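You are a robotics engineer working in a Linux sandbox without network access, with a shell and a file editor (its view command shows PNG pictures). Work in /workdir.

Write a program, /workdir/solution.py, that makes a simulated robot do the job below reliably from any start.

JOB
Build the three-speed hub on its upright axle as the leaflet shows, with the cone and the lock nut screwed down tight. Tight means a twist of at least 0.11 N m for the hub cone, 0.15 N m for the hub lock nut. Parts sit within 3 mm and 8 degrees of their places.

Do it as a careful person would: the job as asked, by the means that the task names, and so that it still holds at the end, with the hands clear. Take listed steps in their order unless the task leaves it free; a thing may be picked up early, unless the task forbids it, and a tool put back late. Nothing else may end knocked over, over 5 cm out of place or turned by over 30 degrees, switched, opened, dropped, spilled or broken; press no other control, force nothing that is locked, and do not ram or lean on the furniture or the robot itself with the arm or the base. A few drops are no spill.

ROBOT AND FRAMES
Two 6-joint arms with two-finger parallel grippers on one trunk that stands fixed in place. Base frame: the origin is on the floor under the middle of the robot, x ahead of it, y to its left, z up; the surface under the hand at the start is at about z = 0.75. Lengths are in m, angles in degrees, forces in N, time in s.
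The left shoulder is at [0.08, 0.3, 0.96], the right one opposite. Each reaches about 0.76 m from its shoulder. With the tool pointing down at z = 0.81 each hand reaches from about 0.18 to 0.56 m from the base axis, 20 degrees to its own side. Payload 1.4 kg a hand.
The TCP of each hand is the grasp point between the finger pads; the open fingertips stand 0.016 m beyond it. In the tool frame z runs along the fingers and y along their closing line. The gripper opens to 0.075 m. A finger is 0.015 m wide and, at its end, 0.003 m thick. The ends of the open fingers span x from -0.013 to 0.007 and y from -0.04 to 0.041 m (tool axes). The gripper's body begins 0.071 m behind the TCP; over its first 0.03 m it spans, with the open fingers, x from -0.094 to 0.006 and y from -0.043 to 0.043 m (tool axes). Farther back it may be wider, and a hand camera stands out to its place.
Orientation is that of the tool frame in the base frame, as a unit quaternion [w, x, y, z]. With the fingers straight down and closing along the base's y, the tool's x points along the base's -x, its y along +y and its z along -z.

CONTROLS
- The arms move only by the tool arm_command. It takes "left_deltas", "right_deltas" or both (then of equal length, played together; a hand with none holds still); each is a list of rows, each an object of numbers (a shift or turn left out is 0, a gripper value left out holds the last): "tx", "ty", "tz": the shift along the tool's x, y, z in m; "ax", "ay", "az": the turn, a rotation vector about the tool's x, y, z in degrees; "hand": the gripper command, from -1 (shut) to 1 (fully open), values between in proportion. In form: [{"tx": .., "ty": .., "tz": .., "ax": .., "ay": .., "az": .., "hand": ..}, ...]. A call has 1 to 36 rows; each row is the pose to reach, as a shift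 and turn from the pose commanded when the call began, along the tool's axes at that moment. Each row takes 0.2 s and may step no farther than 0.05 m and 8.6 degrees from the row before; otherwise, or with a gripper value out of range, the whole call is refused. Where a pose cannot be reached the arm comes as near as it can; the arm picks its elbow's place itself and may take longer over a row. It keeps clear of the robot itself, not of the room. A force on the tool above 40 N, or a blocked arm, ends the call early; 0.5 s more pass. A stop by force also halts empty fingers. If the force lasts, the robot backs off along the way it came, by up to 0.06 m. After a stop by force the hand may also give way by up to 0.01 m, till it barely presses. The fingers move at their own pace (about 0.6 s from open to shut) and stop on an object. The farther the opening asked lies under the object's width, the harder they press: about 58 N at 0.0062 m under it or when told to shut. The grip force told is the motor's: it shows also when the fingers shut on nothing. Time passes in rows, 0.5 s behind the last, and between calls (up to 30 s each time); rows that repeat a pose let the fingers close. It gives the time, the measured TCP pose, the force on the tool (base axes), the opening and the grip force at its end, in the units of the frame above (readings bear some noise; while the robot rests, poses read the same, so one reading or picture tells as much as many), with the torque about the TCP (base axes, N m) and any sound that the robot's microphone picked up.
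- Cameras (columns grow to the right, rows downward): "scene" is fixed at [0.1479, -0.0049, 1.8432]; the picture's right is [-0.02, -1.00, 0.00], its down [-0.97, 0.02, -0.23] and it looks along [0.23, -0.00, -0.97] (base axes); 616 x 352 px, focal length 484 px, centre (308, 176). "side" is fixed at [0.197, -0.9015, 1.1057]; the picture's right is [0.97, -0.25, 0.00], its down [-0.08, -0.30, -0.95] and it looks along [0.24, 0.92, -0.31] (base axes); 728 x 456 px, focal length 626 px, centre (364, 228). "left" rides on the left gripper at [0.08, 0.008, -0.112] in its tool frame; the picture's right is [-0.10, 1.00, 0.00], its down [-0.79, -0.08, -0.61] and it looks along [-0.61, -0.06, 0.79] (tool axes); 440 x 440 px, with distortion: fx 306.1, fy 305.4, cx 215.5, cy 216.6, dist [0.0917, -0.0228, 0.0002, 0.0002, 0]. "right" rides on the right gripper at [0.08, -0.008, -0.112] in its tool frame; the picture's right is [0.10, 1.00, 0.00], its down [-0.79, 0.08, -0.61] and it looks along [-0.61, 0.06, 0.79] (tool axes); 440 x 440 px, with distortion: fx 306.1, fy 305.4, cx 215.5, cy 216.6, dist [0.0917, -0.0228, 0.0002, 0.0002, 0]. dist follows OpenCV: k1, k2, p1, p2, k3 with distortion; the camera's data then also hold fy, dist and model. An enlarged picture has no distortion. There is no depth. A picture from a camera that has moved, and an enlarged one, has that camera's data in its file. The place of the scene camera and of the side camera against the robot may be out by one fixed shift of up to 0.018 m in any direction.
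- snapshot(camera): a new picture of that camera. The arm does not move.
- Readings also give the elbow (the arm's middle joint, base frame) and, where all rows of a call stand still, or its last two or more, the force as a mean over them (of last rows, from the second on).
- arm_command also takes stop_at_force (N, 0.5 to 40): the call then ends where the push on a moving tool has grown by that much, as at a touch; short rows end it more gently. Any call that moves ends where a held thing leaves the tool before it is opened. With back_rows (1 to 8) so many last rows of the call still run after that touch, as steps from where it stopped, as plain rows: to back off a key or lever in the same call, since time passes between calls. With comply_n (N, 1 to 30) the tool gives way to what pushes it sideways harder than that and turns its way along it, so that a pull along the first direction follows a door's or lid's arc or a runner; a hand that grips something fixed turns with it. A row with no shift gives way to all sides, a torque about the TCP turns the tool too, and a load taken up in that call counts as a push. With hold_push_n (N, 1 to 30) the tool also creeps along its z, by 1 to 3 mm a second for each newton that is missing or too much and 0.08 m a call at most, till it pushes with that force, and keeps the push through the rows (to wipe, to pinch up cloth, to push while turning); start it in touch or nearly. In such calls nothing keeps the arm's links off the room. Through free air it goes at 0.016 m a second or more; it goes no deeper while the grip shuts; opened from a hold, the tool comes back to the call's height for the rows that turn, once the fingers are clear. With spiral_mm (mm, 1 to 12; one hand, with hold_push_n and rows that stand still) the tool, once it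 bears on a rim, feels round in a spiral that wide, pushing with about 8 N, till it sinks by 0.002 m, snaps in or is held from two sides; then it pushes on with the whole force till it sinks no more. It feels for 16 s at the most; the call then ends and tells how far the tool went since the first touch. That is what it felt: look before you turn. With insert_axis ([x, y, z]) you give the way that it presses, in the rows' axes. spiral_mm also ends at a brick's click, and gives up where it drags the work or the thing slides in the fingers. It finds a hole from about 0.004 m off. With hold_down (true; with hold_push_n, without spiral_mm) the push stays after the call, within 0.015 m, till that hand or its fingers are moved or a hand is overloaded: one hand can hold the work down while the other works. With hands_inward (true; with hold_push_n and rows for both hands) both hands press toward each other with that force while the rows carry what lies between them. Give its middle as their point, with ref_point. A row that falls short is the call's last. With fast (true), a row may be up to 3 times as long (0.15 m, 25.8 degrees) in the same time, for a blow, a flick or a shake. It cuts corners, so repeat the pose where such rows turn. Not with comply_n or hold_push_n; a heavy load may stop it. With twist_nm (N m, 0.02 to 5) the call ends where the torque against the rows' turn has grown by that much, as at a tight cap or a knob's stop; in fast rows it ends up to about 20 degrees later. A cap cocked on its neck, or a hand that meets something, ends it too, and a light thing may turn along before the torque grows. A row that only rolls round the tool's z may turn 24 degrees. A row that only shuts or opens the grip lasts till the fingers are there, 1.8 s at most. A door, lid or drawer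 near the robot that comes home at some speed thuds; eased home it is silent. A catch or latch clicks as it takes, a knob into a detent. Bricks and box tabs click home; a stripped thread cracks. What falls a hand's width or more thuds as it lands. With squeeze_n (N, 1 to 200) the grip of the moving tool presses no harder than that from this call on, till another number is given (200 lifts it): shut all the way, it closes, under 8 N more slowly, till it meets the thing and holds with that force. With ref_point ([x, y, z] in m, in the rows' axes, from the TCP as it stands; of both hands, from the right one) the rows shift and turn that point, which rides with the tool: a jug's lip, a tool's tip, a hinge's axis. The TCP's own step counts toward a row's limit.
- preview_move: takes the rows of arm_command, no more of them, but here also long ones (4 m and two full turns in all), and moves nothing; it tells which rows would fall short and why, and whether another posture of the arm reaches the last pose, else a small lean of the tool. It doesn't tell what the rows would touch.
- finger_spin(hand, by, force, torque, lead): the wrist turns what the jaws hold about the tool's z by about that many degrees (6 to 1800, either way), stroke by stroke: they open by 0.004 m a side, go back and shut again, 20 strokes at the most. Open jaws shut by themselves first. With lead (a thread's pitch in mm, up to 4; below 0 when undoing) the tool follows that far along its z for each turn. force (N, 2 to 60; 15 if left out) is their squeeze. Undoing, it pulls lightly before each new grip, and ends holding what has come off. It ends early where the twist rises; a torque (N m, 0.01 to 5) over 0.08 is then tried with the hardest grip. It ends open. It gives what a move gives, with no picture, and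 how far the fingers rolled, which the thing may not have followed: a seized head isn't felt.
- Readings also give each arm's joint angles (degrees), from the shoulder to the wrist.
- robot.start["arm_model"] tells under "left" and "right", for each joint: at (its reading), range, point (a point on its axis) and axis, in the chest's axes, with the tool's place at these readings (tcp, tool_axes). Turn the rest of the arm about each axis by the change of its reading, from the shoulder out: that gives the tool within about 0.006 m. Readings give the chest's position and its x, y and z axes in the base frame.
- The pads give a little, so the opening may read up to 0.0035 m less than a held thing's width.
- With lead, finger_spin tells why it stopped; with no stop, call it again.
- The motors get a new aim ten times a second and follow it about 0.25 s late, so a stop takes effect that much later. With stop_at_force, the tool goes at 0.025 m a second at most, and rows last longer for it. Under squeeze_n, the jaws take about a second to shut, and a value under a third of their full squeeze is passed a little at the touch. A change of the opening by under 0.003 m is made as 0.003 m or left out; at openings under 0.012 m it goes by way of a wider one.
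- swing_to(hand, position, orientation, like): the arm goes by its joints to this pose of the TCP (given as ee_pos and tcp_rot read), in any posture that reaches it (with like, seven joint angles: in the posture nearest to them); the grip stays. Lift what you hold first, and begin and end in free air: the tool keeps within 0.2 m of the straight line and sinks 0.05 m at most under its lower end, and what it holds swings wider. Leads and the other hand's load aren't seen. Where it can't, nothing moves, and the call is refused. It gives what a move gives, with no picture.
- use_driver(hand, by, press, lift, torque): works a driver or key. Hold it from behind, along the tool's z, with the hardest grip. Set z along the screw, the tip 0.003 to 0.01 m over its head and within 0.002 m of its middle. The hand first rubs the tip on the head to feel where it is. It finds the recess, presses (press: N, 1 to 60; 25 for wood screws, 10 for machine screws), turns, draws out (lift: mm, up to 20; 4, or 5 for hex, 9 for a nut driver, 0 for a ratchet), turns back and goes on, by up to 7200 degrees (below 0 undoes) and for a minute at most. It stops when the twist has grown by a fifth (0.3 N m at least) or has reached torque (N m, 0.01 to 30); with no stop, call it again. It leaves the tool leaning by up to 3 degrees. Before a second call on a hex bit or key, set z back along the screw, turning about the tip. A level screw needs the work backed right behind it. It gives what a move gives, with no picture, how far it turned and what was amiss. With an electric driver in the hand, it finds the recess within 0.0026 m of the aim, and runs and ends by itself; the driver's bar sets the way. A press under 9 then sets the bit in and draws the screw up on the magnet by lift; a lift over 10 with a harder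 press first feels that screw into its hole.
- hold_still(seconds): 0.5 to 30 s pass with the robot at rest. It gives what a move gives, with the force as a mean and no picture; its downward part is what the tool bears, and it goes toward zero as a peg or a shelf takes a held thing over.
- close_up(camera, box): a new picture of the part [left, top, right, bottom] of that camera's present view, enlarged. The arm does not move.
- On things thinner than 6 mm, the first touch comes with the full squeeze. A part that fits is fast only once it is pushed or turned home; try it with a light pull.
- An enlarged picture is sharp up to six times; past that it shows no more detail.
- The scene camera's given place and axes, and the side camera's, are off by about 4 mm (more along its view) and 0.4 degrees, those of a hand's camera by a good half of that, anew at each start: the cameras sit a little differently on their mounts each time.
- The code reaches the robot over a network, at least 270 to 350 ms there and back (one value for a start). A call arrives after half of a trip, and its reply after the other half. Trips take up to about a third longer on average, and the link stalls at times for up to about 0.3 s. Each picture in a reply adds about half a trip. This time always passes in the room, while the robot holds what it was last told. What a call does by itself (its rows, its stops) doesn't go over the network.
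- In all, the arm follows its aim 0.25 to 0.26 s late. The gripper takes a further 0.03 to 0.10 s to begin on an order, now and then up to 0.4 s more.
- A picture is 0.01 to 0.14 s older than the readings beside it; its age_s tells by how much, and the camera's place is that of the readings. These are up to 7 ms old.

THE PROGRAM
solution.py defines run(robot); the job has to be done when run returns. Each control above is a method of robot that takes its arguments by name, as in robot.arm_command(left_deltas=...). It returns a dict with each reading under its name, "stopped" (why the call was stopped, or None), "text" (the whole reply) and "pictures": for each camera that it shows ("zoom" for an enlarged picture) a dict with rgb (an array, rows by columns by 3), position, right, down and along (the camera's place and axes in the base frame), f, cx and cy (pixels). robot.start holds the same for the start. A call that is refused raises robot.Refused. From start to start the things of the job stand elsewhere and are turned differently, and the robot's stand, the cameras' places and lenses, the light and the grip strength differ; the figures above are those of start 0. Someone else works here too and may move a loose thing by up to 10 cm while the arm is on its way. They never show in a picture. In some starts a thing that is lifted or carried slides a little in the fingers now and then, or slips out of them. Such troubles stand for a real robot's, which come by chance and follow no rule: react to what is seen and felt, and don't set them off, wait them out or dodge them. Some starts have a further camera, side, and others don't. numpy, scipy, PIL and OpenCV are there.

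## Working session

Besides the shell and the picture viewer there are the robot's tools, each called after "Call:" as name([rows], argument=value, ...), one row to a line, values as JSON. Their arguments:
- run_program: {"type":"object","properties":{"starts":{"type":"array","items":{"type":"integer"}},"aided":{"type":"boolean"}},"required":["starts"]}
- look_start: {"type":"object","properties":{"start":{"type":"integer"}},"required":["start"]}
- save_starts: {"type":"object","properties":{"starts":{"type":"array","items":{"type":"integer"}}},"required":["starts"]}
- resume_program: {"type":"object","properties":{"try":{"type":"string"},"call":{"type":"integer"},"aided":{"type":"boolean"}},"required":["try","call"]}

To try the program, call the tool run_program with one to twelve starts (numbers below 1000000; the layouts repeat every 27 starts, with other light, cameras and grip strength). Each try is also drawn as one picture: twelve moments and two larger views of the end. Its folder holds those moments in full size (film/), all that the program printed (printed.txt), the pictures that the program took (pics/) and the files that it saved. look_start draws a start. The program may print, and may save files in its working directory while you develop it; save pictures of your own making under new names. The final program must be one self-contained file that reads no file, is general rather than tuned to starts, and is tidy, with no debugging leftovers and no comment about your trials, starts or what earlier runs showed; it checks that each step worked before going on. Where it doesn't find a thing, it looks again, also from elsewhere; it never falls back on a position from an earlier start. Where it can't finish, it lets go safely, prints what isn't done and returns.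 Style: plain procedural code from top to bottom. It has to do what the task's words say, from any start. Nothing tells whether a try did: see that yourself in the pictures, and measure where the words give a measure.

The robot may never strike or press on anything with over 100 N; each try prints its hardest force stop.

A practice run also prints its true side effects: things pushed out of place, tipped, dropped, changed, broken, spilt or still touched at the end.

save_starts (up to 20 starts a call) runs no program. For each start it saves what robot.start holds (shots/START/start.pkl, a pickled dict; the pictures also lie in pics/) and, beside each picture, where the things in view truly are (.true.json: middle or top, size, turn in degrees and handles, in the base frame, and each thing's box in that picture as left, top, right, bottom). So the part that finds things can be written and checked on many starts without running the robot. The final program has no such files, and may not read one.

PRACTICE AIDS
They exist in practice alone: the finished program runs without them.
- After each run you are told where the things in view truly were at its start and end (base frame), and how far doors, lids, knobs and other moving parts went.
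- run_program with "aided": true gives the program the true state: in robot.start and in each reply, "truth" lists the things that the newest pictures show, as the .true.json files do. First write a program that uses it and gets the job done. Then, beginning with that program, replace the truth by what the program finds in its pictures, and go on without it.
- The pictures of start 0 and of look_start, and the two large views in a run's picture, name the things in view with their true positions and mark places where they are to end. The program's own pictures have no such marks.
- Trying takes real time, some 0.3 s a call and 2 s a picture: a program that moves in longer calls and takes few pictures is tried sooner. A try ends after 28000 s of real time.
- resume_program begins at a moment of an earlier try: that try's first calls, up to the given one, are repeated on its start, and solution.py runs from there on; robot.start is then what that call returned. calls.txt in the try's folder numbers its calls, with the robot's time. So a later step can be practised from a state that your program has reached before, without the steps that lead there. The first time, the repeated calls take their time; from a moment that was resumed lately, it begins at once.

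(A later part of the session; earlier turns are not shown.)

```bash
cd /workdir && cat src/i_handle.py
```

```text
# ---------------------------------------------------------------- taking a part and letting it go

def screens_near(job, point, *without):
    """The things round a point that may hide it, as (shape, pose); the stand comes last."""
    without += tuple(arm.held for arm in job.arms)
    things = [(part.kind.shape, part.pose) for part in job.parts if all(part is not other for other in without)]
    return [(shape, T) for shape, T in things if np.linalg.norm(T[:2, 3] - point[:2]) < 130] + [(STAND + AXLE, job.stand)]


def look_at_part(job, arm, part, reach):
    """Measures a lying part afresh with the arm's camera."""
    kind = part.kind
    middle = apply(part.pose, (kind.middle, 0, kind.height / 2))
    view = close_up(arm, middle, np.hypot(2 * kind.radius, kind.height) + 2 * reach + 8)
    spread, screens = lying_spread(kind, reach), screens_near(job, middle, part)
    seen, found = locate([view], kind.shape, part.pose, spread, reach, screens, tries=3)
    if reach > 5 and kind.period >= 60:
        turned, better = fit_lying(view, kind, seen, 2, screens)
        if better > max(found + 0.03, 0.5):
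            seen, found = turned, better
    note("look", arm, view, kind, seen, found, difference(seen, part.pose))
    if found < (0.3 if np.linalg.norm((seen - part.pose)[:2, 3]) < 5 else 0.42):
        raise Lost(part, "is not where it lay")
    part.pose = pose(seen[:3, 3], (0, 0, heading(seen[:, 0])))


def tilt_freedom(kind):
    """How freely a fit may tilt a held part. The spring's slanted end turns would fake a tilt."""
    return 0.003 if kind is SPRING else 1


def look_in_hand(job, arm):
    """Measures how the held part sits in the fingers, also where it has tipped between them. Returns how far it has moved."""
    kind, tool = arm.held.kind, tool_now(arm)
    middle = apply(tool @ arm.grip, (kind.middle, 0, kind.height / 2))
    view = close_up(arm, middle, np.hypot(2 * kind.radius, kind.height) + 18)
    spread, screens = (2, 2, 2, *[4 * tilt_freedom(kind)] * 2, 4 if kind.period else 0.01), screens_near(job, middle)
    seen, found = locate([view], kind.shape, view.tool @ arm.grip, spread, 5, screens, tries=4)
    if found < 0.45:
        pivot = inverse(arm.hold) @ pose((kind.middle, 0, np.mean(kind.band)))
        for tilt in (-8, 8, -16, 16, -24, 24):
            grip = pose(pivot[:3, 3], (0, tilt, 0)) @ pose(-pivot[:3, 3]) @ arm.grip
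            tipped, better = locate([view], kind.shape, view.tool @ grip, spread, 8, screens)
            if better > max(found + 0.05, 0.45):
                seen, found = tipped, better
    change = difference(seen, view.tool @ arm.grip)
    note("hand", arm, view, kind, seen, found, change)
    if found < 0.27 or lean_of(arm.hold @ inverse(view.tool) @ seen) > 11:
        raise Trouble(f"the {kind.name} does not sit right in the fingers")
    arm.grip = inverse(view.tool) @ seen
    return change


def aim_past(arm, goal, change):
    """The aim after a change, but no farther past the goal than friction and load can ask: more would push on something."""
    aim = nudged(arm.aim, change)
    past = (aim - goal)[:3, 3]
    return pose(np.r_[past[:2] * min(0, 13 / max(np.hypot(*past[:2]), 1) - 1), max(0, -11 - past[2])]) @ aim


def steer(arm, goal, within, tries=3):
    """Brings the tool to a pose nearby, aiming past it as far as the joints' friction and the load ask."""
    for _ in range(tries):
        error = difference(goal, tool_now(arm))
        note("+", error[:3].round(1))
        turned = np.abs(error[3:]).max() > 0.6
        if np.hypot(*error[:2]) < within and abs(error[2]) < 1 and not turned:
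            break
        if not move(arm, aim_past(arm, goal, error * np.repeat((1, turned), 3)), step=4, settle=0):
            raise Trouble(f"the {arm.side} hand met something")
    note("steer", np.round(difference(goal, tool_now(arm)), 1))


def home_in(arm, goal, within, aside=4.5):
    """Brings the tool exactly to a pose nearby. It comes from above and from the left, so that friction and play repeat."""
    for _ in range(4):
        error = difference(goal, tool_now(arm))
        shares = (1 if np.abs(error[:3]).max() > 1.5 else 0.6, np.abs(error[3:]).max() > 0.6)
        aim = aim_past(arm, goal, error * np.repeat(shares, 3))
        way = [pose(left * toward(yaw_of(aim) + 90) + up * UP) @ aim
               for left, up in ((aside, 10), (aside, 10), (0.45 * aside, 8), (0, 6), (0, 4), (0, 2))]
        way = [T for T in way if reaches(arm, T, 0.5)] + [aim]
        if not follow(arm, between(arm, arm.aim, way[0], 12)[:-1] + way):
            raise Trouble(f"the {arm.side} hand met something")
        error = difference(goal, tool_now(arm))
        note("+", error[:3].round(1))
        if np.hypot(*error[:2]) < within and abs(error[2]) < max(1.3, within) and np.abs(error[3:]).max() < 0.9:
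            break
    note("steer", error.round(1))


def close_on(job, arm, part, hold, width):
    """Brings the fingers exactly round a lying part and shuts them; higher up, if they catch something wider below.

    Returns the hold that they have got.
    """
    opening = arm.opening
    for _ in range(3):
        for allowed in (1.3, 1.3, 2, 2, 2.5, 3.5):
            steer(arm, part.pose @ hold, 0.9)
            if np.abs(difference(part.pose @ hold, tool_now(arm))[:3]).max() > 2:
                home_in(arm, part.pose @ hold, 1.2, 0)
            look_at_part(job, arm, part, 3)
            off = np.abs(difference(part.pose @ hold, tool_now(arm))[:3]).max()
            if off < allowed:
                break
        if off > 3.5:
            raise Trouble(f"the fingers can't get round the {part.kind.name}")
        set_fingers(arm, 0)
        note("width", arm.width, arm.reply[arm.side + "_grasp_force"])
        if (-7 if part.kind.proper else -4.5) < arm.width - width < 2.5:
            return hold
        if arm.width < width:
            break
        set_fingers(arm, opening)
        hold = raised(hold, 1.2)
        move(arm, raised(arm.aim, 5), settle=0)
    raise Lost(part, "was missed by the fingers")


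def roomy_opening(job, part, way, T):
    """The opening with which the fingers come down to pose T: wider than they need, where there is room for that."""
    points = obstacles(job, way.arm, part, parking_pose(other_arm(job, way.arm)))
    for gap in (8, 6):
        opening = min(width_of(part.kind, way.grip) + 2 * gap, WIDEST)
        if min(clearance(job, raised(T, up), gripper_solids(opening), points, floor=False) for up in (0, 15, 40)) > gap:
            return opening
    return width_of(part.kind, way.grip) + 2 * way.gap


def take(job, part, way):
    """Picks a part up from the table."""
    arm, kind = way.arm, part.kind
    hold, width = hold_of(kind, way.grip, way.pitch, way.lowest), width_of(kind, way.grip)
    job.tried += [(arm.side, way.pitch), failure := failed_pick(arm, part.pose, way.pitch)]
    above = kind.height - kind.band[0] + 12
    make_room(job, arm, raised(part.pose @ hold, above))
    set_fingers(arm, roomy_opening(job, part, way, part.pose @ hold), squeeze_n=15 if way.lowest else 200)
    travel(job, arm, raised(part.pose @ hold, above))
    planned = part.pose
    look_at_part(job, arm, part, 15)
    turn = heading(part.pose[:, 0]) - heading(planned[:, 0])
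    if kind.period >= 60 and abs(wrap(turn, kind.period)) > 15:
        raise Trouble(f"the {kind.name} lies otherwise than thought")
    if kind.period:
        part.pose = part.pose @ spin(wrap(turn, kind.period) - turn)
    steer(arm, raised(part.pose @ hold, above - 5), 1.5, 2)
    if not move(arm, raised(arm.aim, 6 - above), step=7, settle=0):
        raise Trouble(f"the fingers met something on their way to the {kind.name}")
    try:
        arm.hold = close_on(job, arm, part, hold, width)
    except Trouble:
        part.pose = planned
        raise
    arm.held, arm.grip, arm.bias = part, inverse(tool_now(arm)) @ part.pose, np.eye(4)
    arm.grip[1, 3] = inverse(hold)[1, 3]
    job.tried.remove(failure)
    for rise in (24, 14, 14):
        if held_height(arm) < 11 and not move(arm, raised(arm.aim, rise), step=8, settle=1):
            raise Trouble(f"the {kind.name} did not come up")
    look_in_hand(job, arm)


def held_pose(arm):
    return arm.bias @ tool_now(arm) @ arm.grip


def held_height(arm):
    return held_pose(arm)[2, 3] - TABLE


def ease(arm):
    """Takes back what the tool is aimed below its place, so that it does not spring down when it comes free."""
    pressed = tool_now(arm)[2, 3] - arm.aim[2, 3]
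    if pressed > 4:
        move(arm, raised(arm.aim, pressed - 2), settle=0)


def let_go(arm):
    """Opens the fingers a little and lifts them off the part."""
    ease(arm)
    part = arm.held
    part.pose, arm.held = held_pose(arm), None
    set_fingers(arm, arm.width + 1 + 2 * FINGER_GAP)
    move(arm, raised(tool_now(arm), part.kind.height - part.kind.band[0] + 12), step=8, settle=0)


def lower(arm, height, step, guided=0.0, press=12.0):
    """Lowers the held part to a height, kept on its line for the first guided millimetres. Tells whether it got there.

    Where the part catches, the tool is aimed past it by press millimetres at the most.
    """
    line = held_pose(arm)
    slack = press - max(0, tool_now(arm)[2, 3] - arm.aim[2, 3])
    while (left := held_height(arm) - height) > 0.7 and slack > 0:
        off = (line - held_pose(arm))[:3, 3]
        down = np.clip(left, 2, step if left > 15 else min(step, 5))
        if not move(arm, nudged(arm.aim, np.r_[0.7 * off[:2] * (off[2] < guided), -down, 0, 0, 0]), step=6, settle=0):
            return False
        slack = min(press, slack - down + left - (held_height(arm) - height))
        note("+", np.r_[-(line - held_pose(arm))[:2, 3], held_height(arm), arm.reply[arm.side + "_force"][2]].round(1))
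    note("lower", height)
    return left <= 0.7


def wiggle(arm, middle, radius, twist=0.0):
    """Draws the aim once round a small circle, twisting to and fro, so that a part that bears on a rim finds its way in."""
    angles = np.arange(0, 450, 45)
    sizes = np.minimum(np.minimum(np.arange(1, 11), np.arange(10, 0, -1)) / 2, 1)
    follow(arm, [nudged(middle, size * np.r_[radius * toward(angle), 0, 0, twist * np.sin(np.radians(2 * angle))])
                 for angle, size in zip(angles, sizes)] + [middle])


def work_down(arm, height, step, guided=0.0, near=0.0):
    """Lowers the held part to a height, or to within near of it, wiggling it where it catches. Tells whether it got there."""
    line, wiggles = held_pose(arm), 0
    while not lower(arm, height, step, guided) and held_height(arm) > height + near:
        caught = held_height(arm)
        while held_height(arm) > caught - 1.5:
            if wiggles == 4:
                return False
            wiggles += 1
            back = np.clip((line - held_pose(arm))[:3, 3], -4, 4) * (1, 1, 0) * (guided > 0)
            keyed = arm.held.kind in (CLUTCH, CARRIER, PLANET, GEAR_RING, PLATE, PAWL)
            wiggle(arm, pose(back) @ arm.aim, 1.5 + 1.5 * wiggles, 1.5 * wiggles * keyed)
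            note("wiggle", wiggles, (held_pose(arm) - line)[:2, 3], held_height(arm), arm.reply[arm.side + "_force"])
        guided = 0
    return True


def put_down(job, arm, at):
    """Sets the held part down on the table. One that has tipped in the fingers is let go when its rim touches."""
    part = arm.held
    arm.grip, arm.bias = inverse(arm.hold), np.eye(4)
    make_room(job, arm, raised(at, 25) @ arm.hold)
    travel(job, arm, raised(at, 25) @ arm.hold)
    lower(arm, -2, 6, press=7)
    if held_height(arm) > 6 + 0.4 * part.kind.radius:
        raise Trouble(f"the {part.kind.name} does not get down to the table")
    let_go(arm)
    part.pose = upright(part.pose, 0, part.pose)
    look_at_part(job, arm, part, 8)


def roll_over(arm, ahead):
    """Drags the loosely held part over its rim, which bears on the table, till the hand sinks as the part tilts."""
    set_fingers(arm, 0, squeeze_n=6)
    low = tool_now(arm)[2, 3] - 0.15 * arm.held.kind.width
    for _ in range(9):
        if tool_now(arm)[2, 3] > low:
            move(arm, pose(5 * ahead + UP * (tool_now(arm)[2, 3] - 15 - arm.aim[2, 3])) @ arm.aim, settle=0)
            note("+", tool_now(arm)[:3, 3].round(1))
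    note("lower", low)


def stand_up(job, part):
    """Turns a tipped part over by pitching the hand, rolls it the rest of the way on the table, and looks how it lies then."""
    way = choose_turnover(job, part)
    arm = way.arm
    note("TURNOVER", part.kind.name, arm.side, way.pitch, way.grip, way.gap, way.end, way.roll, way.at[:2, 3], yaw_of(way.at))
    take(job, part, way)
    make_room(job, arm, way.at)
    travel(job, arm, raised(way.at, part.kind.radius + 15))
    lower(arm, held_pose(arm)[2, 3] - apply(held_pose(arm), part.kind.studs)[:, 2].min() - 6, 5, press=8)
    if way.roll:
        roll_over(arm, way.roll * toward(yaw_of(way.at)))
    let_go(arm)
    job.parts = [other for other in job.parts if other is not part]
    search(job, way.at[:3, 3])


# ---------------------------------------------------------------- lining a part up, with the other hand's camera watching

def find_post(job, arm):
    """The pose from which the arm watches the axle without being in the way."""
    target, points = apply(job.stand, (0, 0, 100)), np.r_[job.fixed_points, apply(job.stand, SHELL.studs)]
    options = [(abs(turn) / 12 + abs(pitch - 32) / 10 + abs(distance - 400) / 35, bearing(arm, target) + turn, pitch, distance)
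               for turn in range(-30, 31, 6) for pitch in (26, 32, 38, 44) for distance in (350, 375, 400, 430)]
    for _, yaw, pitch, distance in sorted(options):
        T = viewpoint(arm, target, yaw, pitch, distance, np.tan(np.radians(52.5 - pitch - 34)))
        if reaches(arm, T, 5) and clearance(job, T, gripper_solids(WIDEST), points) > 15:
            return T
    raise Trouble(f"the {arm.side} arm has no place to watch from")


def make_room(job, arm, goal):
    """Parks the other arm unless it stands at its post and this arm's goal is well away from there."""
    other = other_arm(job, arm)
    if not at_post(other) or arm.outward * (goal[1, 3] - other.aim[1, 3]) < 200:
        park(job, other)


def at_post(arm):
    return arm.post is not None and np.abs(difference(arm.aim, arm.post)).max() < 1


def watch(job, arm):
    """Takes the arm to its post and ties its camera to the stand."""
    if at_post(arm) and arm.opening == WIDEST:
        return
    travel(job, arm, arm.post, settle=1)
    set_fingers(arm, WIDEST)
    view, worker = close_up(arm, apply(job.stand, (0, 0, 60)), 220), other_arm(job, arm)
    screens = screens_near(job, job.stand[:3, 3])[:-1] + [(gripper_solids(worker.width, 0.8), tool_now(worker))]
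    seen, found = locate([view], STAND + AXLE, job.stand, (2, 2, 2, 0.2, 0.2, 0.2), 4, screens, (1.5, 0.7, 0.4), tries=3)
    note("anchor", arm, view, SimpleNamespace(shape=STAND + AXLE, name="stand"), seen, found, difference(seen, job.stand))
    arm.bias = job.stand @ inverse(seen) if found > 0.4 else np.eye(4)


def upright(over, height, like):
    """An upright pose over one pose, at a height above the table, and turned like another."""
    return pose((*over[:2, 3], TABLE + height), (0, 0, heading(like[:, 0])))


def set_pose(job, part, T):
    """Gives a part of the hub a new pose; what sits on its pins goes along."""
    for other in job.parts:
        if other.fitted and other.base is part:
            set_pose(job, other, T @ inverse(part.pose) @ other.pose)
    part.pose = T


def measure(job, arm, base=None):
    """Sees the held part and what it goes onto (the axle, or the part base) with both cameras. Tells how clear it was."""
    watcher, kind = other_arm(job, arm), arm.held.kind
    focus = apply(tool_now(arm) @ arm.grip, (kind.middle, 0, kind.height / 2 - 6))
    field = max(2 * kind.radius + 18, kind.height + 32, 0 if base is None else 56)
    own, other = close_up(arm, focus, field), close_up(watcher, focus, field + 20)
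    screens = screens_near(job, focus, base)[:-1]
    centred = job.stand if base is None else upright(job.stand, SEATS[base.kind.name], base.pose)

    def unpack(x):
        tool = pose(x[6:9]) @ own.tool
        return tool, nudged(tool @ arm.grip, x[:6]), centred if base is None else nudged(centred, x[12:])

    def layout(x):
        tool, held, target = unpack(x)
        entries = []
        for view, eye in ((own, tool @ arm.mount), (other, pose(x[9:12]) @ watcher.bias @ other.eye)):
            back = inverse(eye)
            shapes = [(kind.shape, back @ held), (AXLE, back @ job.stand)]
            shapes += [] if base is None else [(base.kind.shape, back @ target)]
            covers = [(shape, back @ T) for shape, T in screens] + [view.hand]
            covers += [] if view is own else [(own.hand[0], back @ tool)]
            entries += [(view, shape, T, covers + shapes[:k] + shapes[k + 1:]) for k, (shape, T) in enumerate(shapes)]
        return entries

    spread = np.r_[0.6, 0.6, 0.6, [1.5 * tilt_freedom(kind)] * 2, 1.5 if kind.period else 0.01, 1.5, 1.5, 1.5, 0.4, 0.4, 0.4,
                   [] if base is None else (0.3, 0.3, 0.3, 0.2, 0.2, 2)]
    fit = fit_edges(layout, spread, np.r_[np.zeros(6), arm.bias[:3, 3], np.zeros(len(spread) - 9)])
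    note("first", fit[0][6:9], np.array(fit[2]))
    x, _, found = refit_shifted(layout, spread, fit, 6, 6)
    tool, held, target = unpack(x)
    note("measure", layout(x), x, np.array(found))
    arm.bias, arm.grip = pose(x[6:9]), inverse(tool) @ held
    if base is not None:
        set_pose(job, base, target)
    return found[0]


def line_up(job, arm, height, tolerance):
    """Brings the held part upright over its seat, its underside at a height. Each try is allowed a little more."""
    part, kind = arm.held, arm.held.kind
    base = fitted(job, GUIDES[kind.name])[0] if kind.name in GUIDES else part.base
    base = base if height < AXLE_TIP else None
    for slack in (1, 1, 1.3, 1.6, 2, 2.5, 3):
        if measure(job, arm, base) < 0.3:
            look_in_hand(job, arm)
        held, seat = held_pose(arm), job.stand if base is None else base.pose @ pose(base.kind.height * UP)
        seat = seat if part.base is None else part.base.pose @ part.seat
        error = difference(upright(seat, height, seat if kind in (PLATE, PAWL) else held), held)
        note("line up", error)
        centred = np.hypot(*error[:2]) < tolerance * slack
        if centred and abs(error[2]) < max(2, tolerance) and np.abs(error[3:]).max() < 1.2 * slack:
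            return
        home_in(arm, inverse(arm.bias) @ nudged(held, error) @ inverse(arm.grip), 0.8 * tolerance * slack)
    raise Trouble(f"the {kind.name} can't be lined up")


def deepest(job, arm):
    """How low the held part can be brought before the hand meets the axle or the hub. A pawl has to get between its stops."""
    kind, height = arm.held.kind, held_height(arm)
    points, solids = obstacles(job, arm), gripper_solids(kind.width + FINGER_GAP)
    tool = raised(arm.bias @ tool_now(arm), -height)
    least = min(0.3 if kind is PAWL else 2.0, clearance(job, raised(tool, height), solids, points) - 0.5)
    while height > SEATS[kind.name] and clearance(job, raised(tool, height - 1), solids, points) > least:
        height -= 1
    return max(height, SEATS[kind.name] + 4 * (kind is SMALL_CAGE))


def pass_gate(job, arm, gate, tolerance):
    """Gets the held part past a rim at the height gate.

    The ball ring tips in the fingers when pressed on a rim, so it is tried lightly and lined up anew before it is wiggled.
    """
    kind = arm.held.kind
    for attempt in range(5):
        line_up(job, arm, gate + 3.2, tolerance)
        line = held_pose(arm)
        height = max(gate - 5, deepest(job, arm))
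        lightly = kind is BALL_RING and attempt < 3
        if lower(arm, height, 2.5, 4, 6 + attempt) if lightly else work_down(arm, height, 3, 4):
            beside = np.hypot(*(held_pose(arm) - line)[:2, 3]) > tolerance + 6
            if not beside and (kind is not BALL_RING or np.abs(look_in_hand(job, arm)[3:5]).max() < 4):
                return
        move(arm, raised(arm.aim, max(0, tool_now(arm)[2, 3] - arm.aim[2, 3]) + gate + 10 - held_height(arm)), step=6, settle=0)
        look_in_hand(job, arm)
    raise Trouble(f"the {kind.name} does not go on")


def bring_home(job, arm, gates):
    """Takes the held part through its gates down to its seat, or as near to it as the hand can go."""
    kind = arm.held.kind
    for gate, tolerance in gates:
        if held_height(arm) > gate + 20:
            work_down(arm, gate + 7, 35, near=3)
        pass_gate(job, arm, gate, tolerance)
    if kind in (CONE, NUT):
        lower(arm, SEATS[kind.name], 7)
    else:
        work_down(arm, deepest(job, arm), 10, near=2)


def turn_by_planets(view, T):
    """How far the carrier has turned from pose T (camera frame), told by where the brass tops of its planets show."""
    tops = np.concatenate([apply(pin, np.c_[circle(4.2, corners=16), np.full(16, PLANET.height)]) for pin in PLANET_PINS])
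    yellow = cv2.GaussianBlur(view.rgb[..., 1] * np.float32(np.exp(-view.arm.grey[1])) - view.rgb[..., 2], (0, 0), 4)
    return max(range(-60, 60), key=lambda turn: sample(yellow, to_pixels(view, apply(T @ spin(turn), tops))[None]).mean())


def look_at_hub(job, arm, part, rise=2.0, twist=5.0):
    """Measures a part on the hub against the axle, searching within rise and twist. Returns the share of its edges found."""
    kind, other = part.kind, other_arm(job, arm)
    focus = apply(part.pose, (kind.middle, 0, kind.height / 2 + 8))
    view = close_up(arm, focus, max(2 * kind.radius, kind.height + 2 * rise) + 40)
    riders = [rider for rider in job.parts if rider.fitted and rider.base is part]
    screens = screens_near(job, focus, part, *riders)[:-1] + [(gripper_solids(other.width, 0.8), tool_now(other))]
    spread = np.r_[0.4, 0.4, 2, 1, 1, 4 if kind.period else 0.01, np.full(3, 0.4 if at_post(arm) else 1.5)]
    bias = arm.bias if at_post(arm) else np.eye(4)
    seat = job.stand if part.base is None else part.base.pose @ part.seat
    lowest = TABLE + SEATS[kind.name]
    guess = upright(seat, max(part.pose[2, 3], lowest) - TABLE, part.pose)
    if kind is CARRIER and fitted(job, GEAR_RING):
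        guess, twist = guess @ spin(turn_by_planets(view, inverse(bias @ view.eye) @ guess)), 5
        note("planets", heading(guess[:, 0]) % 120)

    def layout(x, start):
        back = inverse(pose(x[6:]) @ bias @ view.eye)
        shapes = [(kind.shape, back @ nudged(start, x[:6])), (AXLE, back @ job.stand)]
        covers = [(shape, back @ T) for shape, T in screens] + [view.hand]
        covers += [(rider.kind.shape, shapes[0][1] @ inverse(part.pose) @ rider.pose) for rider in riders]
        return [(view, shape, T, covers + [shapes[1 - k]]) for k, (shape, T) in enumerate(shapes)]

    twist = min(twist, kind.period / 2)
    starts = [raised(guess, z) @ spin(turn) for z in np.arange(-(rise // 1.5), rise // 1.5 + 1) * 1.5
              for turn in np.arange(-(twist // 5), twist // 5 + 1) * 5 if guess[2, 3] + z > lowest - 1.6]
    starts = sorted(starts, key=lambda start: -edge_score(*layout(np.zeros(9), start)[0]))[:2]
    fits = [(start, *fit_edges(lambda x: layout(x, start), spread)) for start in starts]
    start, x, _, found = max(fits, key=lambda fit: fit[3][0])
    note("hub", layout(x, start), kind.name, np.r_[difference(nudged(start, x[:6]), job.stand)[:3], lean_of(nudged(start, x[:6])), heading(nudged(start, x[:6])[:, 0])], x[6:], np.array(found))
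    if found[0] > 0.35:
        arm.bias = bias if at_post(arm) else pose(x[6:])
        set_pose(job, part, nudged(start, x[:6]))
    return found[0]


# ---------------------------------------------------------------- turning things about the axle

def grip_pose(arm, part, yaw, pitch):
    """The tool's pose for a part on the axle: a little high, to stay off what is under it."""
    return inverse(arm.bias) @ pose(middle_of(part) + (-part.kind.middle, 0, 1)) @ hold_of(part.kind, yaw, pitch)


def grip_on_axle(arm, part, yaw, pitch, squeeze):
    """Shuts the fingers on a part that sits on the axle; higher up, if they catch something wider below it."""
    kind, opening, goal = part.kind, arm.opening, grip_pose(arm, part, yaw, pitch)
    width = width_of(kind, yaw - heading(part.pose[:, 0]))
    for _ in range(4):
        steer(arm, goal, 1.5)
        if abs(goal[2, 3] - tool_now(arm)[2, 3]) > 1.8:
            home_in(arm, goal, 1.5, 0)
        set_fingers(arm, 0, squeeze_n=squeeze)
        note("grip", arm.width, arm.reply[arm.side + "_grasp_force"], arm.reply[arm.side + "_ft_torque"])
        if -4.5 < arm.width - width < (1.2 if kind is NUT else 3):
            return
        goal = raised(goal, 1.5 if arm.width > width else -1)
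        set_fingers(arm, opening)
    raise Trouble(f"the fingers missed the {kind.name}")


def swing(arm, part, pitch, first, last, lead=0.0, **options):
    """Swings the hand about the axle from one heading to another, sinking by lead for each turn clockwise."""
    offset = arm.aim[:3, 3] - grip_pose(arm, part, first, pitch)[:3, 3]
    yaws = np.linspace(first, last, int(np.ceil(abs(last - first) / 7.5)) + 1)
    poses = [pose(offset * (0, 0, 1) + UP * lead * (yaw - first) / 360) @ grip_pose(arm, part, yaw, pitch) for yaw in yaws]
    return follow(arm, between(arm, arm.aim, poses[1], 20, 8)[:-1] + poses[1:], **options) if len(poses) > 1 else True


def straddle(job, way, part, yaw):
    """Brings the open fingers down on both sides of a part that sits on the axle."""
    arm, kind = way.arm, part.kind
    park(job, other_arm(job, arm))
    set_fingers(arm, width_of(kind, yaw - heading(part.pose[:, 0])) + 2 * (FINGER_GAP if kind in (PLANET, PAWL) else SWING_GAP))
    arm.bias = np.eye(4)
    above = min(kind.height - kind.band[0] + 8, 14)
    travel(job, arm, raised(grip_pose(arm, part, yaw, way.pitch), above))
    look_at_hub(job, arm, part)
    steer(arm, raised(grip_pose(arm, part, yaw, way.pitch), above - 4), 1.5, 2)
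    move(arm, raised(arm.aim, 5 - above), step=5, settle=0)


def bear_down(arm, depth):
    """Aims the tool below its place, so that a part that has not yet taken its thread is not lifted off while it is turned."""
    move(arm, raised(arm.aim, min(0, tool_now(arm)[2, 3] - depth - arm.aim[2, 3])), settle=0)


def stroke(job, way, part, first, last, squeeze, lead=0.0, **options):
    """Grips a part on the axle, turns it, and lets it go. Returns the turn, and whether a growing twist ended it."""
    arm, kind = way.arm, part.kind
    grip_on_axle(arm, part, first, way.pitch, squeeze)
    if lead and above_seat(part) > 5:
        bear_down(arm, 5)
    start = yaw_of(tool_now(arm))
    swing(arm, part, way.pitch, first, last, lead, **options)
    turned, stopped = wrap(yaw_of(tool_now(arm)) - start), "torque grew" in (arm.reply["stopped"] or "")
    note("stroke", turned, arm.reply[arm.side + "_ft_torque"], arm.reply[arm.side + "_force"], arm.width, difference(tool_now(arm), arm.aim), arm.reply["stopped"])
    set_fingers(arm, kind.width + 2 * SWING_GAP)
    set_pose(job, part, raised(part.pose, lead * turned / 360) @ spin(turned))
    return turned, stopped


def doorway(way, yaw):
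    """The heading nearest to yaw along which the hand has reach to spare for coming to the hub and leaving it."""
    middle = (way.low + way.high) / 2
    return float(np.clip(yaw, middle - 25, middle + 25))


def leave_hub(job, way, part, yaw):
    swing(way.arm, part, way.pitch, yaw, doorway(way, yaw))
    move(way.arm, raised(way.arm.aim, 16), step=8, settle=0)
    park(job, way.arm)


def turn_on_axle(job, part, angle):
    """Turns the carrier or the pawl plate by its rim."""
    way, goal = choose_swing(job, part), heading(part.pose[:, 0]) + angle
    middle = (way.low + way.high) / 2
    at = doorway(way, middle - angle / 2)
    straddle(job, way, part, at)
    for _ in range(8):
        left = wrap(goal - heading(part.pose[:, 0]))
        if abs(left) < 5:
            break
        half = np.clip(left, way.low - way.high, way.high - way.low) / 2
        swing(way.arm, part, way.pitch, at, middle - half)
        stroke(job, way, part, middle - half, middle + half, 15)
        at = middle + half
        look_at_hub(job, way.arm, part, 0, 10)
    leave_hub(job, way, part, at)


def screw_down(job, part):
    """Screws the cone or the nut down, stroke by stroke, until it withstands the twist in two strokes running."""
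    way, kind = choose_swing(job, part), part.kind
    note("swing", way.arm.side, way.pitch, way.low, way.high)
    at, tight = doorway(way, way.high), 0
    straddle(job, way, part, at)
    for _ in range(int(10 * 360 / min(way.high - way.low - 30, 120)) + 4):
        first = way.high - ((way.high - heading(part.pose[:, 0])) % 60 if kind is NUT else 0)
        swing(way.arm, part, way.pitch, at, first)
        turned, stopped = stroke(job, way, part, first, way.low, 32, LEAD, twist_nm=TWISTS[kind.name])
        at = first + turned
        look_at_hub(job, way.arm, part, 1.5, 30)
        tight = tight + 1 if stopped and (not tight or turned > -50) else int(stopped)
        if tight == 2:
            break
    leave_hub(job, way, part, at)
    if tight < 2:
        raise Trouble(f"the {kind.name} does not come tight")
```

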